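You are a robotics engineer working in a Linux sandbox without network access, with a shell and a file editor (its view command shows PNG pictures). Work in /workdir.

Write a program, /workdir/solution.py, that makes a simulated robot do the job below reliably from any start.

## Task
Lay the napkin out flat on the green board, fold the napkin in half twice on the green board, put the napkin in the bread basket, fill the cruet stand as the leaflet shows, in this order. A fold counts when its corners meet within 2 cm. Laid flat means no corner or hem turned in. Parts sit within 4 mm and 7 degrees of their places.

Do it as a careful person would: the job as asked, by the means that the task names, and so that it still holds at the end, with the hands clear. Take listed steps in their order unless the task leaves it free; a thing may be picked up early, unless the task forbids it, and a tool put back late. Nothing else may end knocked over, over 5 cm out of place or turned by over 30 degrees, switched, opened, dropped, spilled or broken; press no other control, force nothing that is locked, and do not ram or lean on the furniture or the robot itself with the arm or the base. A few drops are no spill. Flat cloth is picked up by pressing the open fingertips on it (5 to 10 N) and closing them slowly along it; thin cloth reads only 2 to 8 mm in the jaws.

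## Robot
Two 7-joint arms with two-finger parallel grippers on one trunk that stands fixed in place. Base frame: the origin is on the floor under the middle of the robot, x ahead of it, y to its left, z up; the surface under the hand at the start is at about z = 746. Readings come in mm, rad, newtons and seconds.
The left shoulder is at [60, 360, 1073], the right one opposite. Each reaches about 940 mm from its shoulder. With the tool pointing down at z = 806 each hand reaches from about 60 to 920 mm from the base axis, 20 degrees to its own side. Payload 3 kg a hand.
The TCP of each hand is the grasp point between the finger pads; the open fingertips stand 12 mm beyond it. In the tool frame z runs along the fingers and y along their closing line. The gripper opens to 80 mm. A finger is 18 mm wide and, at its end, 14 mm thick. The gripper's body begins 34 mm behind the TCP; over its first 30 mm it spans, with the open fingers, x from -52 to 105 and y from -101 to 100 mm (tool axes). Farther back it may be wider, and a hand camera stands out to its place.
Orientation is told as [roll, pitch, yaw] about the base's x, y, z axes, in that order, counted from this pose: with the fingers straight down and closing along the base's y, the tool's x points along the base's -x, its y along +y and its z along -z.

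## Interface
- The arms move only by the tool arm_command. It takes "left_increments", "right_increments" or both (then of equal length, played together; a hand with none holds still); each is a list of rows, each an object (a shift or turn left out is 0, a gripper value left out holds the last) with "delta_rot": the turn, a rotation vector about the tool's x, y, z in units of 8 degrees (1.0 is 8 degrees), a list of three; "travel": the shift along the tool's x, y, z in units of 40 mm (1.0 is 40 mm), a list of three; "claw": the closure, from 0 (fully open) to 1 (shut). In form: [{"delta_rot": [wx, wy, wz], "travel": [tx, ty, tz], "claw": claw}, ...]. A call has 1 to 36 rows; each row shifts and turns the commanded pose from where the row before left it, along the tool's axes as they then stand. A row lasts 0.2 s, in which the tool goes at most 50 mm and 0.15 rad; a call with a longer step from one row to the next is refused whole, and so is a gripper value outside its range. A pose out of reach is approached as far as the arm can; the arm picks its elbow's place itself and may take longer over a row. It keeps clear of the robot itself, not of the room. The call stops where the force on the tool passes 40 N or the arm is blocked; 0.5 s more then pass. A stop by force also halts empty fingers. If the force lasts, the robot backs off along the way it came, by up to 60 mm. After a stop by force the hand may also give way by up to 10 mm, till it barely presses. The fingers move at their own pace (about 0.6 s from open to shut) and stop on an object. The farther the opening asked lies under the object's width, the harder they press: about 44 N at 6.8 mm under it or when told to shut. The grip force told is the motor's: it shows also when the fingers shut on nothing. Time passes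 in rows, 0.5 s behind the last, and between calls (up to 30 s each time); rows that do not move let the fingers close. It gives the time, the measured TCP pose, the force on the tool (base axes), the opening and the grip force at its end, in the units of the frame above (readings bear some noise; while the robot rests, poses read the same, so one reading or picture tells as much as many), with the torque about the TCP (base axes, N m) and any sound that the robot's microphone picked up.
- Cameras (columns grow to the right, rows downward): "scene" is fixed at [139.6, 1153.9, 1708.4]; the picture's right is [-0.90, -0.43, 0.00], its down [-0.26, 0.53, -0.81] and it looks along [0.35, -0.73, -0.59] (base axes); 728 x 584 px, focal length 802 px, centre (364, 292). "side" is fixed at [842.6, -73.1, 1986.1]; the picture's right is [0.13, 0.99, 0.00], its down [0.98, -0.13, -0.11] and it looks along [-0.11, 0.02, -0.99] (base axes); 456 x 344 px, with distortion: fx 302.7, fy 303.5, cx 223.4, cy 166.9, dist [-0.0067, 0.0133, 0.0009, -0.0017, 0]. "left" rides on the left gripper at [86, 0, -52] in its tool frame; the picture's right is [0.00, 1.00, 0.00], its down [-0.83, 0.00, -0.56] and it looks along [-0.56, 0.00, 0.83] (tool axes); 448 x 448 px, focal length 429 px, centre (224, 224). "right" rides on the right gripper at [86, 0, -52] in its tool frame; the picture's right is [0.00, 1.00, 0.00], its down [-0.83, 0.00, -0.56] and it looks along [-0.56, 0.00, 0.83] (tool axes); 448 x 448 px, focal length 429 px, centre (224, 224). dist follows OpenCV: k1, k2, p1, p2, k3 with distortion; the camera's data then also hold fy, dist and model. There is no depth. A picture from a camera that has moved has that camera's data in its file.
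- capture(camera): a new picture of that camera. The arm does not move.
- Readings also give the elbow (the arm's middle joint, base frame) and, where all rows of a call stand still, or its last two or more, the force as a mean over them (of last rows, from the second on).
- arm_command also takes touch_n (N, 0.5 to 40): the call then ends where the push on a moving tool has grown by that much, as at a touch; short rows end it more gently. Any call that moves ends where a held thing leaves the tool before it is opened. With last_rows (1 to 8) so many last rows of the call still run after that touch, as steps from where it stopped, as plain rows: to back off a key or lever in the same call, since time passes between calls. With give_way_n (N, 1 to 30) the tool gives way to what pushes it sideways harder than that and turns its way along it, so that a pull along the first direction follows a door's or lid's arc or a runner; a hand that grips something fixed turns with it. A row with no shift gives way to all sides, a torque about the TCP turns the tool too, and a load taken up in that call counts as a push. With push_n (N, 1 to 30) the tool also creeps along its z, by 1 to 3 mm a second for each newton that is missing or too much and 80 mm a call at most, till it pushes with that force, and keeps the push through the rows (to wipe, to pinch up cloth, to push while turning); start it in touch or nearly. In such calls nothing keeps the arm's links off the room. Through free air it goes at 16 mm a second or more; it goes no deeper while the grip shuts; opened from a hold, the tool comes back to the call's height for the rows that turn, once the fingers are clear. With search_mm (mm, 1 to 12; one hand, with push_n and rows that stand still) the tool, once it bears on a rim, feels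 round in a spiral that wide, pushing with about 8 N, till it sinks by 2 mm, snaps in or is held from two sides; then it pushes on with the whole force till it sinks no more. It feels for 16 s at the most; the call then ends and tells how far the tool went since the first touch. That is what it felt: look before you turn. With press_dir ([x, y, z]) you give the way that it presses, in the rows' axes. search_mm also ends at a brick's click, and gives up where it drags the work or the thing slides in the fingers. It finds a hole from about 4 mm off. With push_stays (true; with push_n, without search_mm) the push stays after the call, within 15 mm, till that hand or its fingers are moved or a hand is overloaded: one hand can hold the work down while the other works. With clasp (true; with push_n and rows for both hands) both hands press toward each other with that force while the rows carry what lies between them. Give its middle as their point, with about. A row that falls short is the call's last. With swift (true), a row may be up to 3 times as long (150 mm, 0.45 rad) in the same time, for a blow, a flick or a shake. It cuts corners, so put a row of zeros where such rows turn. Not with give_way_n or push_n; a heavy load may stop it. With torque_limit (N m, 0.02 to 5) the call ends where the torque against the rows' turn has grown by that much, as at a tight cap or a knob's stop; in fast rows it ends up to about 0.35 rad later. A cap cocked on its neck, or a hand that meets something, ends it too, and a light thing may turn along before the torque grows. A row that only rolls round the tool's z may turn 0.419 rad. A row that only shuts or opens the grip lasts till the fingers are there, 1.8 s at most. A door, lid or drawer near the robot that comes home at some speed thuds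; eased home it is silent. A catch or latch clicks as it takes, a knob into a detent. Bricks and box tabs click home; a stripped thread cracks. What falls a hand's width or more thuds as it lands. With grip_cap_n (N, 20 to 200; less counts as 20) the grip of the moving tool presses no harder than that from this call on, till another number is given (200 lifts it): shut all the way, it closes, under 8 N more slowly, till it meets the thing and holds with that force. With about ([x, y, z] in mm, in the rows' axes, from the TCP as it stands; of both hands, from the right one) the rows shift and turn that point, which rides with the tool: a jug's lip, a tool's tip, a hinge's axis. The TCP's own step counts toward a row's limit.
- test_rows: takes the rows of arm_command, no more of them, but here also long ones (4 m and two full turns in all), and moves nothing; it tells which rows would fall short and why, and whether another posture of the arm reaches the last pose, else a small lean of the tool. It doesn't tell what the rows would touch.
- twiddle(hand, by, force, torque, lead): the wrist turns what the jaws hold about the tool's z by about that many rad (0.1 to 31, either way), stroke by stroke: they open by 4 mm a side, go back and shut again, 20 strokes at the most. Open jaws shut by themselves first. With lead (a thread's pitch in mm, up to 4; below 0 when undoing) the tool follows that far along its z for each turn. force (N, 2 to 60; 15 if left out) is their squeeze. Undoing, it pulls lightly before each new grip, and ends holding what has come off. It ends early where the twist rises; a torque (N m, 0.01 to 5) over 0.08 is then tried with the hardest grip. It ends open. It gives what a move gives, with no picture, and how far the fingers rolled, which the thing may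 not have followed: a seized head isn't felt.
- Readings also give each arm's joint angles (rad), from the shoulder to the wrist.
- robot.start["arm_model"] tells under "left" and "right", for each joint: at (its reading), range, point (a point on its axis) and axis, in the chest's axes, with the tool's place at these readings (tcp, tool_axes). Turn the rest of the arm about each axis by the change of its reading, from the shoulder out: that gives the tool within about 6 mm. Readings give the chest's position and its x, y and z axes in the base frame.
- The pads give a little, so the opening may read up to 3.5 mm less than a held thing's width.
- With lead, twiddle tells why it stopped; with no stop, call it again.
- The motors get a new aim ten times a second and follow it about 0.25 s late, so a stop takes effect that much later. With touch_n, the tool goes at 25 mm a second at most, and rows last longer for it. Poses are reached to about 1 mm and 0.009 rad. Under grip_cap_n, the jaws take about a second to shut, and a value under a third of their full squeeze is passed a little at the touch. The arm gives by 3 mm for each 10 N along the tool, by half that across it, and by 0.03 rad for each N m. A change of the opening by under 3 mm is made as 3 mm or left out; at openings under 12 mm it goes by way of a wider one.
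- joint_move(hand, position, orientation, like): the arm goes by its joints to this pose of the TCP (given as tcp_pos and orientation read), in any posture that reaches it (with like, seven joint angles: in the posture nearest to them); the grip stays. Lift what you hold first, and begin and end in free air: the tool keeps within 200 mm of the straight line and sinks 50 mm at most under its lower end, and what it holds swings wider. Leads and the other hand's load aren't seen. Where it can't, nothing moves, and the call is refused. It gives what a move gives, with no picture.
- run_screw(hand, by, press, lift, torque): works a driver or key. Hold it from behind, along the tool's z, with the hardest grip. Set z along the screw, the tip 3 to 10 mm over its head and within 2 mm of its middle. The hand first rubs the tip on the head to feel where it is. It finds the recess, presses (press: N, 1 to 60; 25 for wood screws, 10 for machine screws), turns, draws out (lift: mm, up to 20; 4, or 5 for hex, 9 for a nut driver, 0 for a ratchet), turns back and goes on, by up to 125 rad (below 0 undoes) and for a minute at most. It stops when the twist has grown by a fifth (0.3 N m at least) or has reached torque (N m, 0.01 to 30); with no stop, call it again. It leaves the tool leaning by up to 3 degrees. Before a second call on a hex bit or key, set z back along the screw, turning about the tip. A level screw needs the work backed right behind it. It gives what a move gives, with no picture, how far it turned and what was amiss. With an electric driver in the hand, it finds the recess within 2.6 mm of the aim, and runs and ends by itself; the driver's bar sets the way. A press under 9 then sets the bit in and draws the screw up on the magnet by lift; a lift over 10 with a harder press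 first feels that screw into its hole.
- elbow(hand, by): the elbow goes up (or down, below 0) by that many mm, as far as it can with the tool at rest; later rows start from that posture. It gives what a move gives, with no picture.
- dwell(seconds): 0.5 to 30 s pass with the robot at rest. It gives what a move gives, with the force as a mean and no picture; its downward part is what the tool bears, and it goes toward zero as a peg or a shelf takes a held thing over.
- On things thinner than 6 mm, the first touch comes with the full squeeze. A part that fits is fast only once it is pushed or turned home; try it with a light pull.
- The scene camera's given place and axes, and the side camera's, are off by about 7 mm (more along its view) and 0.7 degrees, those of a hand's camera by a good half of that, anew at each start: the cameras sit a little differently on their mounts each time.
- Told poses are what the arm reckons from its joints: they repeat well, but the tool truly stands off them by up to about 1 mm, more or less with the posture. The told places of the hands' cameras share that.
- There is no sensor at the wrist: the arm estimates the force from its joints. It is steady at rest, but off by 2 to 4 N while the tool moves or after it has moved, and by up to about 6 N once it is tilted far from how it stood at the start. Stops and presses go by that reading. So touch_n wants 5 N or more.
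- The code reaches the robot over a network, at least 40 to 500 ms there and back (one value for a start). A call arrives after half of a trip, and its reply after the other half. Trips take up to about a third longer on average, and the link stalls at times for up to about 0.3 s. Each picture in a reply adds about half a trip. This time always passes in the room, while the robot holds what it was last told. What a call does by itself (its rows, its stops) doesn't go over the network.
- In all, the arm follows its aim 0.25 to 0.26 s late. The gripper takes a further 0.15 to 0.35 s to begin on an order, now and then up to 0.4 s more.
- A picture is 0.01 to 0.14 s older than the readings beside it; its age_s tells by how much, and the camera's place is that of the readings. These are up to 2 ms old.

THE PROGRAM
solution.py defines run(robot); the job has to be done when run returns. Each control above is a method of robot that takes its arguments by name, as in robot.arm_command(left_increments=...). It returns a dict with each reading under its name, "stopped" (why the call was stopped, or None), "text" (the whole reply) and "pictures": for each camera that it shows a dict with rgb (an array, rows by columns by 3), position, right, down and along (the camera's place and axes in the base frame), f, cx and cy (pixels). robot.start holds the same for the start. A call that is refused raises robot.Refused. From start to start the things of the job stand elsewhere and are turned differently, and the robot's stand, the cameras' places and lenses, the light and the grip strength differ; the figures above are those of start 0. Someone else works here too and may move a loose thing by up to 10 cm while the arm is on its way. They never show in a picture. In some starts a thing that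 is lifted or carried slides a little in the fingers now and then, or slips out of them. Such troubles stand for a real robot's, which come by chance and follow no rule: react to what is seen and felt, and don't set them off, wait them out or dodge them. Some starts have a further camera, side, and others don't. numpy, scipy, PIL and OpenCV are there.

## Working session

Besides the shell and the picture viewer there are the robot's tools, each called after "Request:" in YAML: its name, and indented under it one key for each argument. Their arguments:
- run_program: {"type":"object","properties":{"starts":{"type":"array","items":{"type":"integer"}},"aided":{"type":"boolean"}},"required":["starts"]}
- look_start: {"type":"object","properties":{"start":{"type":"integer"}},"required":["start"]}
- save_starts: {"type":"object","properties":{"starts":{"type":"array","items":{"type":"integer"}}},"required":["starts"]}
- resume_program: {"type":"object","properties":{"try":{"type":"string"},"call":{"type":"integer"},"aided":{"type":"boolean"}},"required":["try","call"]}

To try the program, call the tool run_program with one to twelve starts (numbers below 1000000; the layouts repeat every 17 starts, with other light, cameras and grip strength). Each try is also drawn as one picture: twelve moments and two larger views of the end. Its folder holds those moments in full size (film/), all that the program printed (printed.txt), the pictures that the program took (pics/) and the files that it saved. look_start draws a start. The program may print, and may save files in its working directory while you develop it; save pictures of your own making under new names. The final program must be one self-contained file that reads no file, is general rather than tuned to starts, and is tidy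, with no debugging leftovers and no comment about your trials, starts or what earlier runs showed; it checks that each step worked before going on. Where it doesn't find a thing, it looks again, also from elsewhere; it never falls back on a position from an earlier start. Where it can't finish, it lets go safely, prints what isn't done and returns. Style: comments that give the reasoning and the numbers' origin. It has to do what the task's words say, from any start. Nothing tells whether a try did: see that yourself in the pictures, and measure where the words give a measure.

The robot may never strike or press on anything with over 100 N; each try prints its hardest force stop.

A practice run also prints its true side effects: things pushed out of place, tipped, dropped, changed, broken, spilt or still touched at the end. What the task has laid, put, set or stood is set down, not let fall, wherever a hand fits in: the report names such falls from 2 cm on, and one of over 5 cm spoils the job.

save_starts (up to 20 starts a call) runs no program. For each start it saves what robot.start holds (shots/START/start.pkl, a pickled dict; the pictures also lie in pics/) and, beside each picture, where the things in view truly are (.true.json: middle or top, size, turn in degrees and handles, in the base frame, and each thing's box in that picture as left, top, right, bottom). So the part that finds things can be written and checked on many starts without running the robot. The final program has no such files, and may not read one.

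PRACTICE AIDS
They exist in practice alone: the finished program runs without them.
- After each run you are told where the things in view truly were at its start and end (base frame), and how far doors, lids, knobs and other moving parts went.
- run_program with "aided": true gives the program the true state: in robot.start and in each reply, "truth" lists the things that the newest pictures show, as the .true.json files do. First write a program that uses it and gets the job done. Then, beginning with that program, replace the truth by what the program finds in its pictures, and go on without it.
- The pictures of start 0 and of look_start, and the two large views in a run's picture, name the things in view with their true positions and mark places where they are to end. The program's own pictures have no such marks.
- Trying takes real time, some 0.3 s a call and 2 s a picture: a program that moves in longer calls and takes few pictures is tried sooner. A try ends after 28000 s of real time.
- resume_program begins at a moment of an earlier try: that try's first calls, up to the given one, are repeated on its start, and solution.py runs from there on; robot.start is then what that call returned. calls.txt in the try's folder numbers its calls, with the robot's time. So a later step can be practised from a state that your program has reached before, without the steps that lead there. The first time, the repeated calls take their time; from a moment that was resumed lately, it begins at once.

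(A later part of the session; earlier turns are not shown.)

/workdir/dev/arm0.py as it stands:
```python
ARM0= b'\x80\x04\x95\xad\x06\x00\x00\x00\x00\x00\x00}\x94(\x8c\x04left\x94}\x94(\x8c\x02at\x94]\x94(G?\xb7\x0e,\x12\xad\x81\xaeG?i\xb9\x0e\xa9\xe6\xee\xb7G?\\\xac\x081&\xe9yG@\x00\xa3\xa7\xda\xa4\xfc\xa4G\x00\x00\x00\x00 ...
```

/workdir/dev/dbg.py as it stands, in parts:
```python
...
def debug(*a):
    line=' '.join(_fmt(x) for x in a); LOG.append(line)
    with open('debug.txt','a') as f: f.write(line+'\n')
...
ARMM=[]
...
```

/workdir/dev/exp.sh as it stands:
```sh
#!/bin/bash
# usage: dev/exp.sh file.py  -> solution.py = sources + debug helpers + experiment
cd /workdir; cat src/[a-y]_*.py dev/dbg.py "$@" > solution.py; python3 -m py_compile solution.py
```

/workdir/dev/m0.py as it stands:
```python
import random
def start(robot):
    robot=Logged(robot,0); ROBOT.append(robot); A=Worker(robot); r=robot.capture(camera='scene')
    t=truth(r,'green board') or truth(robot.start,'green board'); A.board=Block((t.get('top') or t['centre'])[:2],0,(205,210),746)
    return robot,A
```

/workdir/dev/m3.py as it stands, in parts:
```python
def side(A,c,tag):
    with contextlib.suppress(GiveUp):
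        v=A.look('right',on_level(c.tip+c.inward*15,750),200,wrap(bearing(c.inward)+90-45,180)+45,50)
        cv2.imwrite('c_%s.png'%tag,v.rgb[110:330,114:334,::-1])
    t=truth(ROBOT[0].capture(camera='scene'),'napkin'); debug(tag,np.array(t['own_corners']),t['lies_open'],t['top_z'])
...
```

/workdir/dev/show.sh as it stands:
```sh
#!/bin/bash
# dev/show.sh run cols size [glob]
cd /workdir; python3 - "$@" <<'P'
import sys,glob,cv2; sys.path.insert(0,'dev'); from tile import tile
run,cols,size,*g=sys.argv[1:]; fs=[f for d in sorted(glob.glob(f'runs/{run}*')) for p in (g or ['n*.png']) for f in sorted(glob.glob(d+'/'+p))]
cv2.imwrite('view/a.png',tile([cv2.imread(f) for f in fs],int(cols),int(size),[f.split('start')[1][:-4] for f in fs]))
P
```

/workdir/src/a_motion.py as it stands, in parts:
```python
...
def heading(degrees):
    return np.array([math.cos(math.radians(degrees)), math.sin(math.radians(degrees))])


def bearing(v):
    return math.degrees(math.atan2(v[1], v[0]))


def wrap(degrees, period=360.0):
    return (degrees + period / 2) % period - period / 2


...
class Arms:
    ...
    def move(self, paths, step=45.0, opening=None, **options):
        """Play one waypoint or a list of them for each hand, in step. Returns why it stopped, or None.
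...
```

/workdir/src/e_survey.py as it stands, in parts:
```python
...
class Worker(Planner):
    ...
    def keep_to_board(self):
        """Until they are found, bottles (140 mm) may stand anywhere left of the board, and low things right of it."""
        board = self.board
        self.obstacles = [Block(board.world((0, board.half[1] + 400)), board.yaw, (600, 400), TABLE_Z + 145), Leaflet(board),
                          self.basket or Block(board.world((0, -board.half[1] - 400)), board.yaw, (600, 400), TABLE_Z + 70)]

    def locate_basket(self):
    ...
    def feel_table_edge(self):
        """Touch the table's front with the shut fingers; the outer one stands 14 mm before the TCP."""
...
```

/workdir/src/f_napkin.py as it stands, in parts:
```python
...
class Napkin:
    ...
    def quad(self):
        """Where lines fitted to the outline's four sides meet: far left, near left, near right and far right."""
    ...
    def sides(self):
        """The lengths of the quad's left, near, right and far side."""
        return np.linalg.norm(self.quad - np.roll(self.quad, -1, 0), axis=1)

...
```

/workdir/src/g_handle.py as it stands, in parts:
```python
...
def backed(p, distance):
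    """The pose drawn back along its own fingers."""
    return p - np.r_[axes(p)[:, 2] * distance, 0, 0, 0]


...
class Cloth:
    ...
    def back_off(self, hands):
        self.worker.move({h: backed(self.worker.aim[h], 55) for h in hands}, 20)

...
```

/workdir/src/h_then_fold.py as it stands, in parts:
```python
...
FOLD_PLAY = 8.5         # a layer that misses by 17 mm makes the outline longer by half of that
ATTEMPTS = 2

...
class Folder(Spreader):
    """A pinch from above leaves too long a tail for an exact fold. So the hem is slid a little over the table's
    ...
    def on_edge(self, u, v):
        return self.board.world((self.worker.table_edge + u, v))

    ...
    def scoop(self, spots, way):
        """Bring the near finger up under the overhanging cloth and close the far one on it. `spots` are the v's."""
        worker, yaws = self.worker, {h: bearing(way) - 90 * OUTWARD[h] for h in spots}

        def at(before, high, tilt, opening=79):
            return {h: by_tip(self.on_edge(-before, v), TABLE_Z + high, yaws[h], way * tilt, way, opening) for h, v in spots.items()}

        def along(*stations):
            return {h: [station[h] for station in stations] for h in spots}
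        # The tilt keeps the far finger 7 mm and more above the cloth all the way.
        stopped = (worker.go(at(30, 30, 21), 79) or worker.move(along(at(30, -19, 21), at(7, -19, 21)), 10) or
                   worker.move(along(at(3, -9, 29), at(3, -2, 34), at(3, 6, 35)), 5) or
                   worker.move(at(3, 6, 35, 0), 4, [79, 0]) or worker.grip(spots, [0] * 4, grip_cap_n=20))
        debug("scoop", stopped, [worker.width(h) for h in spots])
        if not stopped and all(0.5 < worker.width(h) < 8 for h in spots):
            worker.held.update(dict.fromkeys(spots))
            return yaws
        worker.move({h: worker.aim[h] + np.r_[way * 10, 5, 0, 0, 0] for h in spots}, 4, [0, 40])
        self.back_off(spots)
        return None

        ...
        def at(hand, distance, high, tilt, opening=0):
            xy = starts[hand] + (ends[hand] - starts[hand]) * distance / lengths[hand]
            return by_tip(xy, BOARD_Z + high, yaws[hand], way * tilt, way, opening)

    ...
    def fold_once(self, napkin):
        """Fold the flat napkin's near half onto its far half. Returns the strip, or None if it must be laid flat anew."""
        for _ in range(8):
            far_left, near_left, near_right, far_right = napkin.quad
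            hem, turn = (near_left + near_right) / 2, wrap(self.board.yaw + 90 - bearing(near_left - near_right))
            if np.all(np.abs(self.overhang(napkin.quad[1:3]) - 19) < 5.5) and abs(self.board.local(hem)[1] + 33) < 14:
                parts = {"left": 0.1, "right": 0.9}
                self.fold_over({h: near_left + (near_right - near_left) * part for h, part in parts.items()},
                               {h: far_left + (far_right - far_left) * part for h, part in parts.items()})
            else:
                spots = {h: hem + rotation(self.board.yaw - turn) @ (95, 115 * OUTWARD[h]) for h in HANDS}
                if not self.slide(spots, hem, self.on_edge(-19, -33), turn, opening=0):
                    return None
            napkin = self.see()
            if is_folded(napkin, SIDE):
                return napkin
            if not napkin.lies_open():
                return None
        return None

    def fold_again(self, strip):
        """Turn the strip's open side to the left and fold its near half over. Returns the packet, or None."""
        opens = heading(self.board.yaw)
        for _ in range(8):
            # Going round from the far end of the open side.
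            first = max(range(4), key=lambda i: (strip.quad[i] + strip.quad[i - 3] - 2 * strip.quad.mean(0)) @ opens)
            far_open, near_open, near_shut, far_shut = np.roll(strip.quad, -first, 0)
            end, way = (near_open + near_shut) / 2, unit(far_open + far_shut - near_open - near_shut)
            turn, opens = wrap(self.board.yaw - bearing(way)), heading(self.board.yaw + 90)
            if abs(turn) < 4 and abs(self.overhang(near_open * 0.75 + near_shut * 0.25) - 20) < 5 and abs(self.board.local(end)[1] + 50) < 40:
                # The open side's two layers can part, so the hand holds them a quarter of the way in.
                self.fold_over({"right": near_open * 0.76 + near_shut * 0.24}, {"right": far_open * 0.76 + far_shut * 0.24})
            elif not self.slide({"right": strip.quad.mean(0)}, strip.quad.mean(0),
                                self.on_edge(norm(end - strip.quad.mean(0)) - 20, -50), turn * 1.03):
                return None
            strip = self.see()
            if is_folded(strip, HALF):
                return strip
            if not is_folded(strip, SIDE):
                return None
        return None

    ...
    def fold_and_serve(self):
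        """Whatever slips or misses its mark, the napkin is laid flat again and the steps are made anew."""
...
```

```bash
cd /workdir && python3 - <<'P'
p='src/h_then_fold.py'; s=open(p).read()
s=s.replace('''        opens = heading(self.board.yaw)
        for _ in range(8):
            # Going round from the far end of the open side.
            first = max(range(4), key=lambda i: (strip.quad[i] + strip.quad[i - 3] - 2 * strip.quad.mean(0)) @ opens)
''','''        for _ in range(8):
            # The open side is the long one that faces away from the robot or, once turned, to the left.
            first = max(np.argsort(strip.sides())[2:], key=lambda i: (strip.quad[i] + strip.quad[i - 3]) @ heading(self.board.yaw + 45))
''')
s=s.replace("turn, opens = wrap(self.board.yaw - bearing(way)), heading(self.board.yaw + 90)","turn = wrap(self.board.yaw - bearing(way))")
s=s.replace("[1] + 33) < 14:","[1] + 37) < 8:").replace("self.on_edge(-19, -33)","self.on_edge(-19, -37)").replace('{"left": 0.1, "right": 0.9}','{"left": 0.12, "right": 0.9}')
s=s.replace('''        worker.move({h: worker.aim[h] + np.r_[way * 10, 5, 0, 0, 0] for h in spots}, 4, [0, 40])
        self.back_off(spots)
''','''        worker.move(along(at(3, 6, 35, 60), at(40, 6, 35, 60), at(40, 70, 35, 60)) if not stopped else
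                    {h: backed(worker.aim[h], 70) for h in spots}, 10, 60 if not stopped else None)
''')
open(p,'w').write(s)
P
cat > dev/m4.py <<'E'
def run(robot):
    ARMM.append(pickle.loads(ARM0)); robot,A=start(robot); A.keep_to_board()
    try:
        A.locate_basket(); A.feel_table_edge(); C=Folder(A); C.place=A.board.centre; C.fold_and_serve(); debug('DONE',A.now['time'])
    except GiveUp as e: debug('GIVEUP',e)
E
sed -i 's/^ATTEMPTS = 2/ATTEMPTS = 1/' src/h_then_fold.py; dev/exp.sh dev/arm0.py dev/m0.py dev/m4.py
```

```text
(no output)
```

Request:
resume_program:
  try: "070_start5"
  call: 85
  aided: true

```text
start 5: the program ran to its end; ended at 349 s after 53 calls; force stops 0; side effects: none; picture: runs/075_start5/film.png
truly, at the start (base frame, mm): napkin middle [533.0, -399.0, 755.0], its own corners [[599.0, -341.0, 741.0], [636.0, -435.0, 742.0], [475.0, -535.0, 741.0], [452.0, -281.0, 742.0]], 38% lying open; green board top [595.0, -60.0, 746.0], turned 90.0 degrees; bread basket top [843.0, -439.0, 745.0], turned -100.0 degrees; cruet stand middle [727.0, 287.0, 796.0], turned -85.0 degrees; oil cruet middle [497.0, 211.0, 810.0], turned 88.0 degrees; chilli oil bottle middle [605.0, 260.0, 789.0], turned 158.0 degrees; vinegar cruet middle [721.0, 442.0, 810.0], turned -142.0 degrees; salt shaker middle [466.0, 275.0, 773.0], turned 173.0 degrees; toothpick holder middle [398.0, 177.0, 771.0], turned -162.0 degrees; pepper shaker middle [563.0, 457.0, 773.0], turned -13.0 degrees; bread basket middle [843.0, -439.0, 760.0], turned -100.0 degrees
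truly, at the end (base frame, mm): napkin middle [581.0, -69.0, 747.0], its own corners [[743.0, 98.0, 749.0], [745.0, -228.0, 750.0], [419.0, -235.0, 751.0], [429.0, 81.0, 761.0]], 97% lying open; green board top [595.0, -60.0, 746.0], turned 90.0 degrees; bread basket top [843.0, -439.0, 745.0], turned -100.0 degrees; cruet stand middle [727.0, 287.0, 796.0], turned -85.0 degrees; oil cruet middle [497.0, 211.0, 810.0], turned 88.0 degrees; chilli oil bottle middle [605.0, 260.0, 789.0], turned 158.0 degrees; vinegar cruet middle [721.0, 442.0, 810.0], turned -142.0 degrees; salt shaker middle [466.0, 275.0, 773.0], turned 173.0 degrees; toothpick holder middle [398.0, 177.0, 771.0], turned -162.0 degrees; pepper shaker middle [563.0, 457.0, 773.0], turned -13.0 degrees
```

```bash
cd /workdir; cat runs/075*/debug.txt | cut -c1-200; dev/show.sh 075 4 330 'n*.png'
```

```text
basket [844 -443] -10.1 [124 124]
edge -244 [-1.00 2.90 -2.10] stopped in row 9 (right hand): the force on the tool changed by as much as was asked; the commanded pose now lies on the row's line, as far along as the tool got
  snap 1 0.99 [[765 93 748] [760 -225 750] [431 -229 748] [461 77 763]] 763
t 249 area 1.00 [] [[0.87 0] [0.79 1] [0.58 None] [0.51 None]] [[327 337 340 334] [[7.8 23.1 6.8 6.7] 1.41]]
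smooth [455 83] 0
  snap 2 0.99 [[765 93 748] [760 -225 750] [431 -229 748] [461 77 763]] 763
t 252 area 1.00 [] [[0.87 0] [0.79 1] [0.57 None] [0.51 None]] [[326 337 341 334] [[7.5 23.6 7.6 6.8] 1.73]]
smooth [453 80] 0
  snap 3 0.99 [[765 93 748] [760 -225 750] [431 -229 748] [461 77 763]] 763
t 254 area 1.00 [] [[0.87 0] [0.80 1] [0.58 None] [0.52 None]] [[327 337 340 334] [[8.3 23.6 7.4 6.5] 1.91]]
take 46 11 {left:[[453 80] 0.52 [482 55 760 59 0.00 0.00] 2.00] right:[[431 -236] 0.87 [458 -210 760 -46 0.00 -0.00] 2.10]}
span 240 3.2 [2.00 2.00]
play stopped in row 5 (right hand): the force on the tool changed [] {left:[594 35 1076 60 0.08 -0.31] right:[593 -214 1076 -45 0.16 0.16]}
span 249 8.8 [2.00 2.10]
lay 1 {left:[460 45 764 60 0.00 0.00] right:[460 -195 764 -45 0.00 0.00]}
  snap 4 0.98 [[715 127 749] [740 -196 750] [415 -229 750] [402 79 758]] 758
t 302 area 1.00 [] [[0.90 0] [0.81 1] [0.76 2] [0.45 None]] [[328 335 338 338] [[5.5 19.1 4.5 7.6] 2.51]]
slide [565 -54] [585 -75] -5.4 [right]
  snap 5 0.97 [[743 98 749] [745 -228 750] [419 -235 751] [436 72 762]] 762
t 323 area 1.00 [] [[0.90 0] [0.80 1] [0.76 2] [0.50 None]] [[329 330 338 342] [[4.9 17.3 3.6 9.1] 1.06]]
smooth [428 76] 4
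unwind right [474 -74 1204 180 34 -0.05] [1.11 -0.46 -0.35 2.31 -0.71 0.92 -2.03] [-0.50 0.30 0.40 0.02 0.29 0.06]
  snap 6 0.97 [[743 98 749] [745 -228 750] [419 -235 751] [429 81 761]] 761
t 349 area 1.00 [] [[0.91 0] [0.78 1] [0.76 2] [0.58 None]] [[330 331 337 341] [[4.6 13.5 3.7 9.1] 1.12]]
slide [415 -78] [332 -97] -0.72 [right]
GIVEUP the napkin does not lie folded in the basket
```

View /workdir/view/a.png

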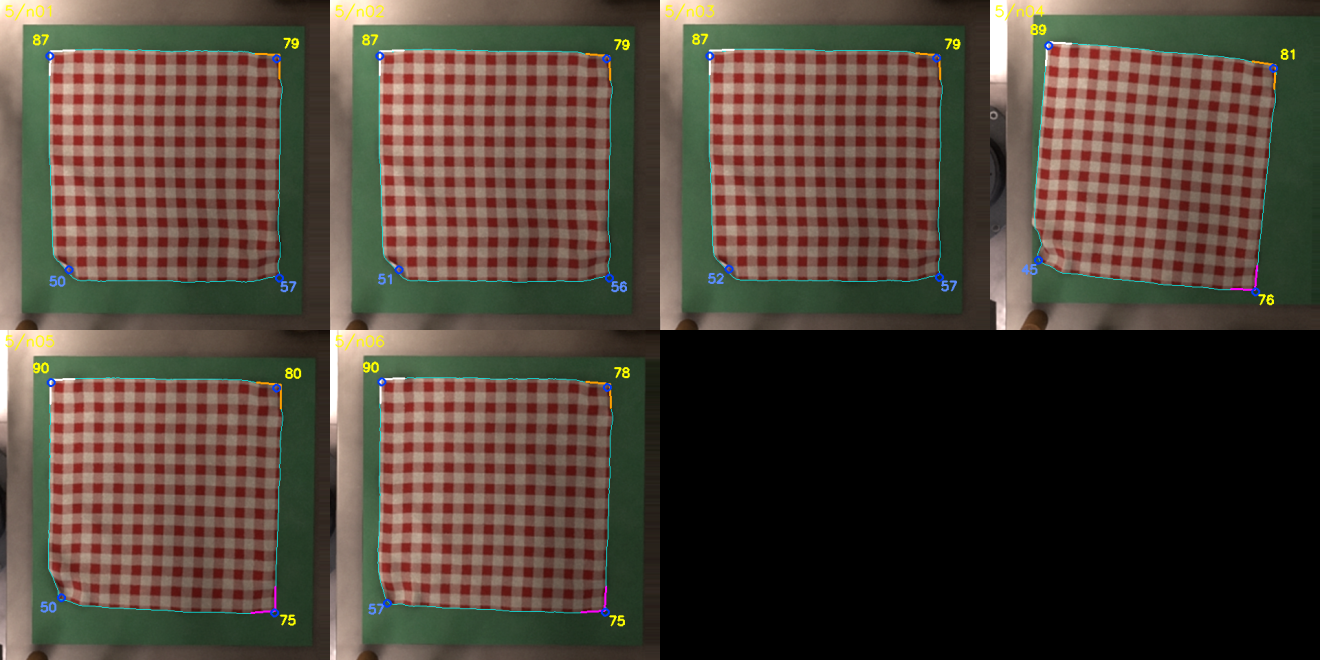

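```bash
cd /workdir; ls; wc -l src/*.py dev/*.py; cat src/a_motion.py src/b_camera.py
```

```text
__pycache__
dev
pics
runs
shots
solution.py
src
start0
view
   165 src/a_motion.py
   140 src/b_camera.py
    85 src/c_body.py
   155 src/d_room.py
   197 src/e_survey.py
   135 src/f_napkin.py
   235 src/g_handle.py
   217 src/h_spread.py
   177 src/h_then_fold.py
   182 src/i_parts.py
   283 src/j_cruet.py
     1 dev/arm0.py
     9 dev/base.py
     5 dev/crop.py
    60 dev/dbg.py
    11 dev/f1.py
    15 dev/fake.py
    64 dev/lib0.py
     5 dev/m0.py
     6 dev/m1.py
    23 dev/m2.py
    24 dev/m3.py
     5 dev/m4.py
    10 dev/mont.py
    12 dev/mont2.py
     7 dev/n0.py
    26 dev/n1.py
     8 dev/n2.py
     3 dev/n3.py
     9 dev/pst.py
     9 dev/summ.py
    13 dev/t1.py
    12 dev/t2.py
    28 dev/t3.py
    12 dev/t4.py
    13 dev/t5.py
    12 dev/t6.py
    15 dev/t7.py
     7 dev/t8.py
    16 dev/t9.py
    18 dev/tile.py
    16 dev/w1.py
    17 dev/w2.py
    14 dev/x1.py
    26 dev/x2.py
    24 dev/x3.py
    26 dev/x4.py
    21 dev/x5.py
    14 dev/x6.py
    19 dev/x7.py
    21 dev/x_common.py
    20 dev/y1.py
    30 dev/y10.py
    26 dev/y11.py
     8 dev/y12.py
    26 dev/y13.py
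    25 dev/y14.py
    21 dev/y15.py
    11 dev/y16.py
    25 dev/y17.py
    19 dev/y18.py
    33 dev/y19.py
    22 dev/y2.py
    11 dev/y20.py
    18 dev/y21.py
    19 dev/y22.py
    10 dev/y23.py
    21 dev/y24.py
    29 dev/y3.py
    18 dev/y4.py
    11 dev/y5.py
    18 dev/y6.py
    15 dev/y7.py
    14 dev/y8.py
     8 dev/y9.py
    44 dev/y_common.py
    25 dev/y_e.py
   123 dev/y_pair.py
    29 dev/y_s.py
   147 dev/y_z.py
    32 dev/y_z2.py
    17 dev/z1.py
    18 dev/z2.py
     5 dev/z3.py
    25 dev/z4.py
     7 dev/z5.py
  3557 total
import contextlib
import copy
import functools
import itertools
import math

import cv2
import numpy as np
from scipy import ndimage, optimize, signal
from scipy.spatial.transform import Rotation

HANDS = ("left", "right")
OUTWARD = {"left": 1, "right": -1}


class GiveUp(Exception):
    """A step cannot be finished."""


def other_hand(hand):
    return HANDS[hand == "left"]


def unit(v):
    v = np.asarray(v, float)
    return v / max(np.linalg.norm(v), 1e-9)


def heading(degrees):
    return np.array([math.cos(math.radians(degrees)), math.sin(math.radians(degrees))])


def bearing(v):
    return math.degrees(math.atan2(v[1], v[0]))


def wrap(degrees, period=360.0):
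    return (degrees + period / 2) % period - period / 2


def norm(v):
    return float(np.linalg.norm(v))


# ----------------------------------------------------------------------------- poses
# A pose is (x, y, z, yaw, lean_x, lean_y) in mm and degrees. The tool is turned by yaw
# about the vertical and then tipped so that its fingers point along the lean vector.
# Yaw is never wrapped, so a straight blend of two poses stays inside the wrist's range.

TOOL_DOWN = np.diag([-1.0, 1.0, -1.0])


def pose(xy, z, yaw=0.0, lean=(0.0, 0.0)):
    return np.array([xy[0], xy[1], z, yaw, lean[0], lean[1]], float)


def raised(p, dz):
    return p + [0, 0, dz, 0, 0, 0]


def blend(path, at):
    """Poses between the waypoints of a path; whole numbers are the waypoints themselves."""
    return np.column_stack([np.interp(at, np.arange(len(path)), column) for column in np.transpose(path)])


def axes(p):
    """The tool's axes as columns, for one pose or for an array of poses."""
    p = np.asarray(p, float)
    zero = np.zeros_like(p[..., 0])
    tip = Rotation.from_rotvec(np.stack([p[..., 5], -p[..., 4], zero], -1), degrees=True)
    turn = Rotation.from_rotvec(np.stack([zero, zero, p[..., 3]], -1), degrees=True)
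    return (tip * turn).as_matrix() @ TOOL_DOWN


def pose_from(position, tool_axes, near_yaw):
    z = tool_axes[:, 2]
    lean = unit(z[:2]) * math.degrees(math.atan2(norm(z[:2]), -z[2]))
    turn = axes(pose((0, 0), 0, 0, lean)).T @ tool_axes
    yaw = -math.degrees(math.atan2(turn[1, 0], turn[0, 0]))
    return pose(position, position[2], near_yaw + wrap(yaw - near_yaw), lean)


class Arms:
    """Turns waypoints into rows and keeps track of where the hands were sent."""

    def __init__(self, robot):
        self.robot = robot
        self.now = robot.start
        self.aim = {}
        for hand in HANDS:
            shoulder, *_, wrist = self.now[hand + "_joint angles"]
            self.aim[hand] = pose((0, 0), 0, math.degrees(wrist - shoulder) * (1 if hand == "left" else -1))
            self.aim[hand] = self.at(hand)

    def tool_axes(self, hand):
        return Rotation.from_euler("xyz", self.now[hand + "_orientation"]).as_matrix() @ TOOL_DOWN

    def at(self, hand):
        return pose_from(self.now[hand + "_tcp_pos"], self.tool_axes(hand), self.aim[hand][3])

    def width(self, hand):
        return self.now[hand + "_grip_width"]

    def force(self, hand):
        return np.array(self.now[hand + "_ft_force"], float)

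    def send(self, rows, **options):
        self.now = self.robot.arm_command(**{h + "_increments": r for h, r in rows.items()}, **options)
        return self.now["stopped"]

    def resync(self, hand):
        """After a stop the commanded pose is unknown: the arm gives 0.3 mm per N along the tool."""
        self.aim[hand] = raised(self.at(hand), -0.3 * max(self.force(hand)[2], 0.0))

    def move(self, paths, step=45.0, opening=None, **options):
        """Play one waypoint or a list of them for each hand, in step. Returns why it stopped, or None.

        The opening is one value, or a list with one for the start and one for each waypoint."""
        paths = {h: np.vstack([self.aim[h], p]) for h, p in paths.items()}
        legs = np.array([np.diff(p, axis=0) for p in paths.values()])
        turn = np.abs(legs[..., 3]) + np.linalg.norm(legs[..., 4:], axis=-1)
        # A row may turn 8.6 degrees; slow moves turn more slowly too.
        cost = np.maximum(np.linalg.norm(legs[..., :3], axis=-1) / step, turn / min(8.0, 2 + step / 5)).max(0)
        if np.all(np.abs(legs[..., [0, 1, 2, 4, 5]]) < 1e-6) and step >= 45:
            cost = turn.max(0) / 22
        stations = np.r_[0, np.cumsum(np.maximum(cost, 1e-6))]
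        times = np.linspace(0, stations[-1], math.ceil(stations[-1] - 1e-9) + 1)
        claws = [{}] * len(times) if opening is None else [
            {"claw": 1 - w / 80} for w in np.interp(times, stations, np.broadcast_to(opening, len(stations)))]
        tracks, rows = {}, {}
        for hand, path in paths.items():
            track = blend(path, np.interp(times, stations, np.arange(len(path))))
            frames = axes(track)
            back = frames[:-1].transpose(0, 2, 1)
            shifts = np.einsum("nij,nj->ni", back, np.diff(track[:, :3], axis=0)) / 40
            turns = Rotation.from_matrix(back @ frames[1:]).as_rotvec(degrees=True) / 8
            tracks[hand] = track
            rows[hand] = [{"travel": s.tolist(), "delta_rot": t.tolist(), **c} for s, t, c in zip(shifts, turns, claws[1:])]
        for first in range(0, len(times) - 1, 36):
            stopped = self.send({h: r[first:first + 36] for h, r in rows.items()}, **options)
            for hand, track in tracks.items():
                self.aim[hand] = track[min(first + 36, len(times) - 1)]
                miss = self.at(hand) - self.aim[hand]
                if norm(miss[:3]) > 12 or norm(miss[3:]) > 4:
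                    stopped = stopped or f"the {hand} hand fell short by {norm(miss[:3]):.0f} mm"
            for hand in tracks:
                miss = self.at(hand) - self.aim[hand]
                if stopped or "push_n" in options:
                    self.resync(hand)
                elif norm(self.force(hand)) < 4.5 and (norm(miss[:3]) > 1.6 or norm(miss[3:]) > 0.8):
                    self.aim[hand] = self.at(hand)
            if stopped:
                return stopped
        return None

    def grip(self, hands, openings, **options):
        """Drive the jaws through a list of openings (mm) with the tools at rest."""
        stopped = self.send({h: [{"claw": 1 - w / 80} for w in openings] for h in hands}, **options)
        if stopped or "push_n" in options:
            for hand in hands:
                self.resync(hand)
        return stopped

    def wait(self, seconds):
        self.now = self.robot.dwell(seconds=seconds)


# ----------------------------------------------------------------------------- cameras

CAMERA_AT = np.array([86.0, 0.0, -52.0])    # on the hand, in tool axes
CAMERA_TILT = 34.3                          # degrees between its view and the fingers


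def camera_pose(target, distance, yaw, slant=0.0):
    """The pose that sees a point from that far, from straight above or slanted forward by some degrees."""
    p = pose((0, 0), 0, yaw, heading(yaw) * (slant - CAMERA_TILT))
    along = np.r_[heading(yaw) * math.sin(math.radians(slant)), -math.cos(math.radians(slant))]
    p[:3] = np.asarray(target, float) - along * distance - axes(p) @ CAMERA_AT
    return p


def on_level(xy, z):
    xy = np.asarray(xy, float)
    return np.concatenate([xy, np.broadcast_to(z, xy.shape[:-1])[..., None]], -1)


def sample(image, pixels):
    """Bilinear values of an image at an array of (column, row) places."""
    where = [pixels[..., 1], pixels[..., 0]]
    if image.ndim == 2:
        return ndimage.map_coordinates(image.astype(np.float32), where, order=1, mode="nearest")
    return np.stack([sample(image[..., k], pixels) for k in range(image.shape[2])], -1)


def redness(rgb):
    """About -0.2 on the board, 0.1 on the table and on white checks, 0.55 on red checks."""
    rgb = np.asarray(rgb, np.float32)
    return (rgb[..., 0] - rgb[..., 1]) / (rgb[..., 0] + rgb[..., 1] + 8)


def pinkness(rgb):
    """Free of shading and nearly of colour cast: -0.6 on the board, 0 on the table, 0.2 on pink and 0.9 on red checks."""
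    return np.log(np.maximum(rgb, 0) + 12) @ np.array([1, -2, 1], np.float32)


def is_green(rgb):
    """The board's green; the oil is a yellow green with as much red in it as green."""
    rgb = np.asarray(rgb, np.float32)
    return (redness(rgb) < -0.09) & (rgb[..., 2] > 0.4 * rgb[..., 1]) & (rgb[..., 2] < 0.97 * rgb[..., 1])


def disc(radius):
    size = 2 * round(radius) + 1
    return cv2.getStructuringElement(cv2.MORPH_ELLIPSE, (size, size))


def opened(mask, radius):
    return cv2.morphologyEx(mask.astype(np.uint8), cv2.MORPH_OPEN, disc(radius)) > 0


def closed(mask, radius):
    return cv2.morphologyEx(mask.astype(np.uint8), cv2.MORPH_CLOSE, disc(radius)) > 0


def grown(mask, radius):
    return cv2.dilate(mask.astype(np.uint8), disc(radius)) > 0


def largest(mask):
    labels, count = ndimage.label(mask)
    return labels == 1 + np.argmax(np.bincount(labels.ravel())[1:]) if count else mask


class View:
    """A picture with its pinhole camera. `seen` leaves out what the hand's own fingers cover."""

    def __init__(self, picture, mount=np.zeros(6), opening=None):
        self.rgb = np.asarray(picture["rgb"])
        self.focal = picture["f"]
        self.centre = np.array([picture["cx"], picture["cy"]]) - 0.5
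        self.told_position = np.array(picture["position"], float)
        self.told_frame = np.column_stack([picture[k] for k in ("right", "down", "along")])
        self.correct(mount)
        self.seen = np.ones(self.rgb.shape[:2], bool)
        if opening is not None:
            # The fingertips are about 100 mm from the lens and show below row 335 of 448.
            rows, columns = np.indices(self.seen.shape)
            aside = np.abs(columns - self.centre[0]) / self.focal * 100 - opening / 2
            self.seen = (rows < 0.72 * len(rows)) | (aside < -12) | (aside > 30)

    def correct(self, mount):
        """Apply the mount's error: a shift (mm) and a turn (degrees), both in the camera's own axes."""
        self.position = self.told_position + self.told_frame @ mount[:3]
        self.frame = self.told_frame @ Rotation.from_rotvec(mount[3:], degrees=True).as_matrix()

    def project(self, points):
        local = (np.asarray(points, float) - self.position) @ self.frame
        return local[..., :2] / np.maximum(local[..., 2:], 1e-3) * self.focal + self.centre

    def rays(self, pixels):
        flat = (np.asarray(pixels, float) - self.centre) / self.focal
        return np.concatenate([flat, np.ones_like(flat[..., :1])], -1) @ self.frame.T

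    def locate(self, pixels, z):
        """Where the pixels' rays meet a level."""
        rays = self.rays(pixels)
        return (self.position + rays * ((z - self.position[2]) / np.minimum(rays[..., 2:], -1e-3)))[..., :2]

    def shows(self, points):
        pixels = np.round(self.project(points)).astype(int)
        inner = np.clip(pixels, 1, np.array(self.seen.shape[::-1]) - 2)
        return (inner == pixels).all(-1) & self.seen[inner[..., 1], inner[..., 0]]

    def hide(self, points):
        """Leave out what a solid with these corner points covers."""
        points = np.asarray(points, float)
        depth = (points - self.position) @ self.frame[:, 2] - 30
        ahead, behind = points[depth > 0], points[depth <= 0]
        if not len(ahead):
            return
        # What reaches behind the lens is cut off just before it.
        part = (depth[depth > 0, None] / (depth[depth > 0, None] - depth[depth <= 0]))[..., None]
        points = np.vstack([ahead, (ahead[:, None] + part * (behind - ahead[:, None])).reshape(-1, 3)])
        cover = np.zeros(self.seen.shape, np.uint8)
        cv2.fillConvexPoly(cover, cv2.convexHull(self.project(points).round().astype(np.int32)), 1)
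        self.seen = self.seen & ~grown(cover, 2)

    def colours(self, points):
        return sample(self.rgb, self.project(points))


class Plan:
    """One level of a view, redrawn from straight above: columns along x, rows along y, `scale` pixels a mm."""

    def __init__(self, view, centre, half, z, scale=1.0):
        self.view, self.origin, self.scale = view, np.subtract(centre, half), scale
        rows, columns = np.indices((round(2 * half * scale),) * 2)
        self.xy = self.origin + np.stack([columns, rows], -1) / scale
        points = on_level(self.xy, z)
        self.rgb = cv2.remap(view.rgb, view.project(points).astype(np.float32), None, cv2.INTER_CUBIC,
                             borderMode=cv2.BORDER_REPLICATE).astype(np.float32)
        self.seen = view.shows(points)

    def at(self, image, xy):
        return sample(image, (np.asarray(xy, float) - self.origin) * self.scale)
```

```bash
cd /workdir; cat src/c_body.py src/d_room.py
```

```text
# ----------------------------------------------------------------------------- reach and clearance

SHOULDER = {"left": np.array([60.0, 360.0, 1073.0]), "right": np.array([60.0, -360.0, 1073.0])}
ARM_SPAN = 719.0        # shoulder to wrist centre with the arm straight, from the arm model
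ARM_FOLDED = 230.0      # the same with the elbow 5 degrees from its end
WRIST_BACK = 207.0      # the wrist centre lies this far behind the TCP ...
WRIST_ASIDE = 88.0      # ... and this far off the tool's axis, toward the shoulder
# Joint 7 turns from -209 to 119 degrees (mirrored on the right); 15 degrees are kept in hand.
YAW_RANGE = {"left": (-194.0, 104.0), "right": (-104.0, 194.0)}


def wrist_centres(hand, poses):
    z = axes(poses)[..., 2]
    on_axis = poses[..., :3] - WRIST_BACK * z
    home = SHOULDER[hand] - on_axis
    home -= z * (home * z).sum(-1, keepdims=True)
    return on_axis + WRIST_ASIDE * home / np.linalg.norm(home, axis=-1, keepdims=True)


def reach_left(hand, poses):
    """How many mm of reach are to spare at each pose; none at all where the wrist cannot turn that far."""
    poses = np.asarray(poses, float)
    arm = wrist_centres(hand, poses) - SHOULDER[hand]
    turn = poses[..., 3] - np.degrees(np.arctan2(arm[..., 1], arm[..., 0]))
    low, high = YAW_RANGE[hand]
    far = np.linalg.norm(arm, axis=-1)
    spare = np.minimum(ARM_SPAN - far, far - ARM_FOLDED)
    return np.where((turn < low) | (turn > high), -1000.0, spare)


def box_points(x, y, z, pitch):
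    """Points on the faces of a box given by its three ranges."""
    ticks = [np.linspace(a, b, max(2, math.ceil(abs(b - a) / pitch) + 1)) for a, b in (x, y, z)]
    grid = np.stack(np.meshgrid(*ticks, indexing="ij"), -1)
    inner = np.zeros(grid.shape[:3], bool)
    inner[1:-1, 1:-1, 1:-1] = True
    return grid[~inner]


def finger_points(opening):
    """The pads are 18 x 14 mm; toward the body the fingers bend outward by 12 mm."""
    half = opening / 2
    finger = np.vstack([box_points((-9, 9), (half, half + 14), (-6, 12), 6),
                        box_points((-10, 10), (half + 10, half + 20), (-15, -15), 6),
                        box_points((-11, 11), (half + 12, half + 26), (-34, -24), 8)])
    return np.vstack([finger, finger * [1, -1, 1]])


def body_points():
    """The gripper behind the fingers, as measured in pictures of one hand taken by the other."""
    around = np.array([heading(a) for a in range(0, 360, 20)])
    parts = [box_points((-20, 20), (-102, 102), (-62, -34), 10),
             box_points((-27, 27), (-102, 102), (-122, -76), 16),
             box_points((-52, -25), (-16, 16), (-90, -54), 10),
             box_points((76, 110), (-16, 16), (-93, -58), 11)]
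    parts += [box_points((x, x), (-8, 8), (-122 + 0.45 * x, -106 + 0.45 * x), 16) for x in range(30, 80, 10)]
    parts += [np.column_stack([around * radius, np.full(len(around), z)])
              for radius, z in ((46, -120), (90, -125), (90, -155), (46, -190), (60, -230), (60, -300))]
    return np.vstack(parts)


BODY = body_points()


def hand_points(poses, points):
    poses = np.asarray(poses, float)
    return poses[..., None, :3] + points @ np.swapaxes(axes(poses), -1, -2)


def arm_points(hand, p):
    """A coarse outline of hand, wrist and forearm, as centres and radii of balls."""
    tool = np.array([[0, y, z] for y in (-75, -25, 25, 75) for z in (-55, -95)] +
                    [[0, 0, -5], [93, 0, -75], [-35, 0, -72], [0, 0, -150], [0, 0, -210], [0, 0, -260]], float)
    radii = [33] * 8 + [30, 25, 25, 85, 55, 55] + [85, 70, 70]
    wrist = wrist_centres(hand, p)
    elbow = (wrist + SHOULDER[hand]) / 2 + [0, 0, 180]
    forearm = [wrist + (elbow - wrist) * k for k in (0, 0.3, 0.6)]
    return np.vstack([hand_points(p, tool), forearm]), np.array(radii, float)


def gap_between_arms(left, right):
    (a, ra), (b, rb) = arm_points("left", left), arm_points("right", right)
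    return float((np.linalg.norm(a[:, None] - b[None], axis=-1) - ra[:, None] - rb[None]).min())


# ----------------------------------------------------------------------------- obstacles and paths

BOARD_Z = 746.0             # the top of the board, as the task gives it
TABLE_Z = BOARD_Z - 6       # the board is 6 mm thick
REST = {"left": pose((360, 500), 1090), "right": pose((360, -500), 1090)}
ELBOW_UP = [0.0, 0.0, 0.0, 2.1, 0.0, 1.06, 0.0]     # joint angles of an arm that lies in one upright plane


def rotation(degrees):
    return np.column_stack([heading(degrees), heading(degrees + 90)])


def outside(*excess):
    """Signed distance from a solid, given by how far each of its bounds is passed."""
    return np.sqrt(sum(np.maximum(e, 0) ** 2 for e in excess)) + np.minimum(np.maximum.reduce(excess), 0)


class Block:
    """An upright box that stands on the table."""

    def __init__(self, centre, yaw, half, top):
        self.centre, self.yaw, self.half, self.top = np.array(centre, float), yaw, np.array(half, float), top

    def local(self, points):
        return (np.asarray(points, float)[..., :2] - self.centre) @ rotation(self.yaw)

    def world(self, local):
        return self.centre + np.asarray(local, float) @ rotation(self.yaw).T

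    def covers(self, xy, margin=0.0):
        return np.all(np.abs(self.local(xy)) < self.half + margin, -1)

    def corners(self):
        return self.world(self.half * [[1, 1], [-1, 1], [-1, -1], [1, -1]])

    def distance(self, points):
        beyond = np.abs(self.local(points)) - self.half
        return outside(beyond[..., 0], beyond[..., 1], points[..., 2] - self.top)


class Basket(Block):
    """An open box with walls 15 mm thick."""

    def distance(self, points):
        beyond = (np.abs(self.local(points)) - self.half).max(-1)
        return outside(beyond, -15 - beyond, points[..., 2] - self.top)


class Post:
    """An upright cylinder that stands on the table."""

    def __init__(self, centre, radius, top):
        self.centre, self.radius, self.top = np.array(centre, float), radius, top

    def distance(self, points):
        return outside(np.linalg.norm(points[..., :2] - self.centre, axis=-1) - self.radius, points[..., 2] - self.top)


class Leaflet:
    """The leaflet, 265 mm high, leans back by 27 degrees from its foot. It stands behind the board's left half."""

    def __init__(self, board, gap=0.0, turn=0.0):
        self.foot = Block(board.world((board.half[0] + gap, 310)), board.yaw + turn, (0, 0), TABLE_Z)

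    def distance(self, points):
        ahead, aside = np.moveaxis(self.foot.local(points), -1, 0)
        face = (points[..., 2] - TABLE_Z) * math.sin(0.45) - ahead * math.cos(0.45)
        return outside(face, -350 - aside, points[..., 2] - (TABLE_Z + 270))


class Planner(Arms):
    """Arms that find their way round what stands on the table, and round each other."""

    def __init__(self, robot):
        super().__init__(robot)
        self.obstacles = []
        self.load = np.zeros((0, 3))    # outline of what is carried, in the tool's axes
        self.held = {}                  # the hands that hold the cloth, with their pinches

    def clearance(self, poses, opening, obstacles=None):
        """The least gap between the hand and the room, for each pose. Fingertips may touch the table."""
        points = hand_points(poses, np.vstack([BODY, self.load, finger_points(opening)]))
        gap = points[..., :len(BODY) + len(self.load), 2].min(-1) - BOARD_Z
        for obstacle in self.obstacles if obstacles is None else obstacles:
            gap = np.minimum(gap, obstacle.distance(points).min(-1))
        return gap

    def passable(self, paths, opening, start=None):
        tracks = {}
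        for hand in HANDS:
            path = np.vstack([(start or self.aim)[hand], *paths.get(hand, [])])
            tracks[hand] = blend(path, np.linspace(0, len(path) - 1, 43))
            if hand in paths:
                gap = self.clearance(tracks[hand], max(opening or 0, self.width(hand)))
                reach = reach_left(hand, tracks[hand])
                if gap.min() < min(15, gap[0] - 1, gap[-1] - 1) or reach.min() < min(5, reach[0] - 1, reach[-1] - 1):
                    return False
        gap = [gap_between_arms(*pair) for pair in zip(tracks["left"][::3], tracks["right"][::3])]
        return min(gap) >= min(20, gap[0] - 1, max(gap[-1] - 1, 0))

    def route(self, goals, opening):
        """The lowest clear way to the goals: straight, in a bow round the shoulder, or up, across and down."""
        ways = [{hand: [goal] for hand, goal in goals.items()}]
        for near in (0.5, 0.8, 0.2):
            ways.append({h: [self.aim[h] + (goal - self.aim[h]) * near + [130, 0, 0, 0, 0, 0], goal] for h, goal in goals.items()})
        # The high ways are drawn in toward the rest if the reach is short.
        for pull, height in itertools.product((0.0, 0.12, 0.3), (850, 920, 990, 1060, 1130)):
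            ways.append({})
            for hand, goal in goals.items():
                ends = [raised(p, max(0.0, height - p[2])) for p in (self.aim[hand], goal)]
                for end in ends:
                    end[:2] += pull * (REST[hand][:2] - end[:2])
                ways[-1][hand] = ends + [goal]
        return next((way for way in ways if self.passable(way, opening)), None)

    def lift_elbow(self, hand):
        """The elbow wanders aside as the tool turns, into the other arm's way. Joints 2 and 3 tell how far."""
        joints = self.now[hand + "_joint angles"]
        if abs(math.sin(joints[1]) * math.sin(joints[2])) > 0.17:
            self.now = self.robot.elbow(hand=hand, by=300)

    def wound_up(self, hand):
        """Passing the upright, the upper arm may wind round by half a turn and come near the ends of its joints."""
        empty = hand not in self.held and not len(self.load)
        return empty and abs(self.now[hand + "_joint angles"][2]) > 1.3

    def unwind(self, hand):
        """A move by the joints strays from its line, so it is made only high above everything."""
        for goal in (self.aim[hand], REST[hand]):
            if self.wound_up(hand) and goal[2] > 1080 and (way := self.route({hand: goal}, None)):
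                self.move(way)
                if self.at(hand)[2] > 1060:
                    with contextlib.suppress(self.robot.Refused):
                        angles = Rotation.from_matrix(axes(goal) @ TOOL_DOWN).as_euler("xyz")
                        self.now = self.robot.joint_move(hand=hand, position=goal[:3].tolist(), orientation=angles.tolist(), like=ELBOW_UP)
                        self.aim[hand] = goal.copy()
                    debug("unwind", hand, goal, self.now[hand + "_joint angles"], self.at(hand) - goal)

    def go(self, goals, opening=None, step=45.0):
        """Travel through free air. An empty hand that is in the way goes to its rest first."""
        for _ in range(2):
            for hand in goals:
                self.unwind(hand)
            way = self.route(goals, opening)
            for hand in sorted(set(HANDS) - set(self.held), key=lambda h: (h in goals, h)):
                if way is None and (aside := self.route({hand: REST[hand]}, None)) and not self.move(aside, step):
                    way = self.route(goals, opening)
            stopped = "no clear way" if way is None else self.move(way, step, opening)
            if not any(map(self.wound_up, goals)):
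                break
        for hand in goals:
            self.lift_elbow(hand)
        return stopped
```

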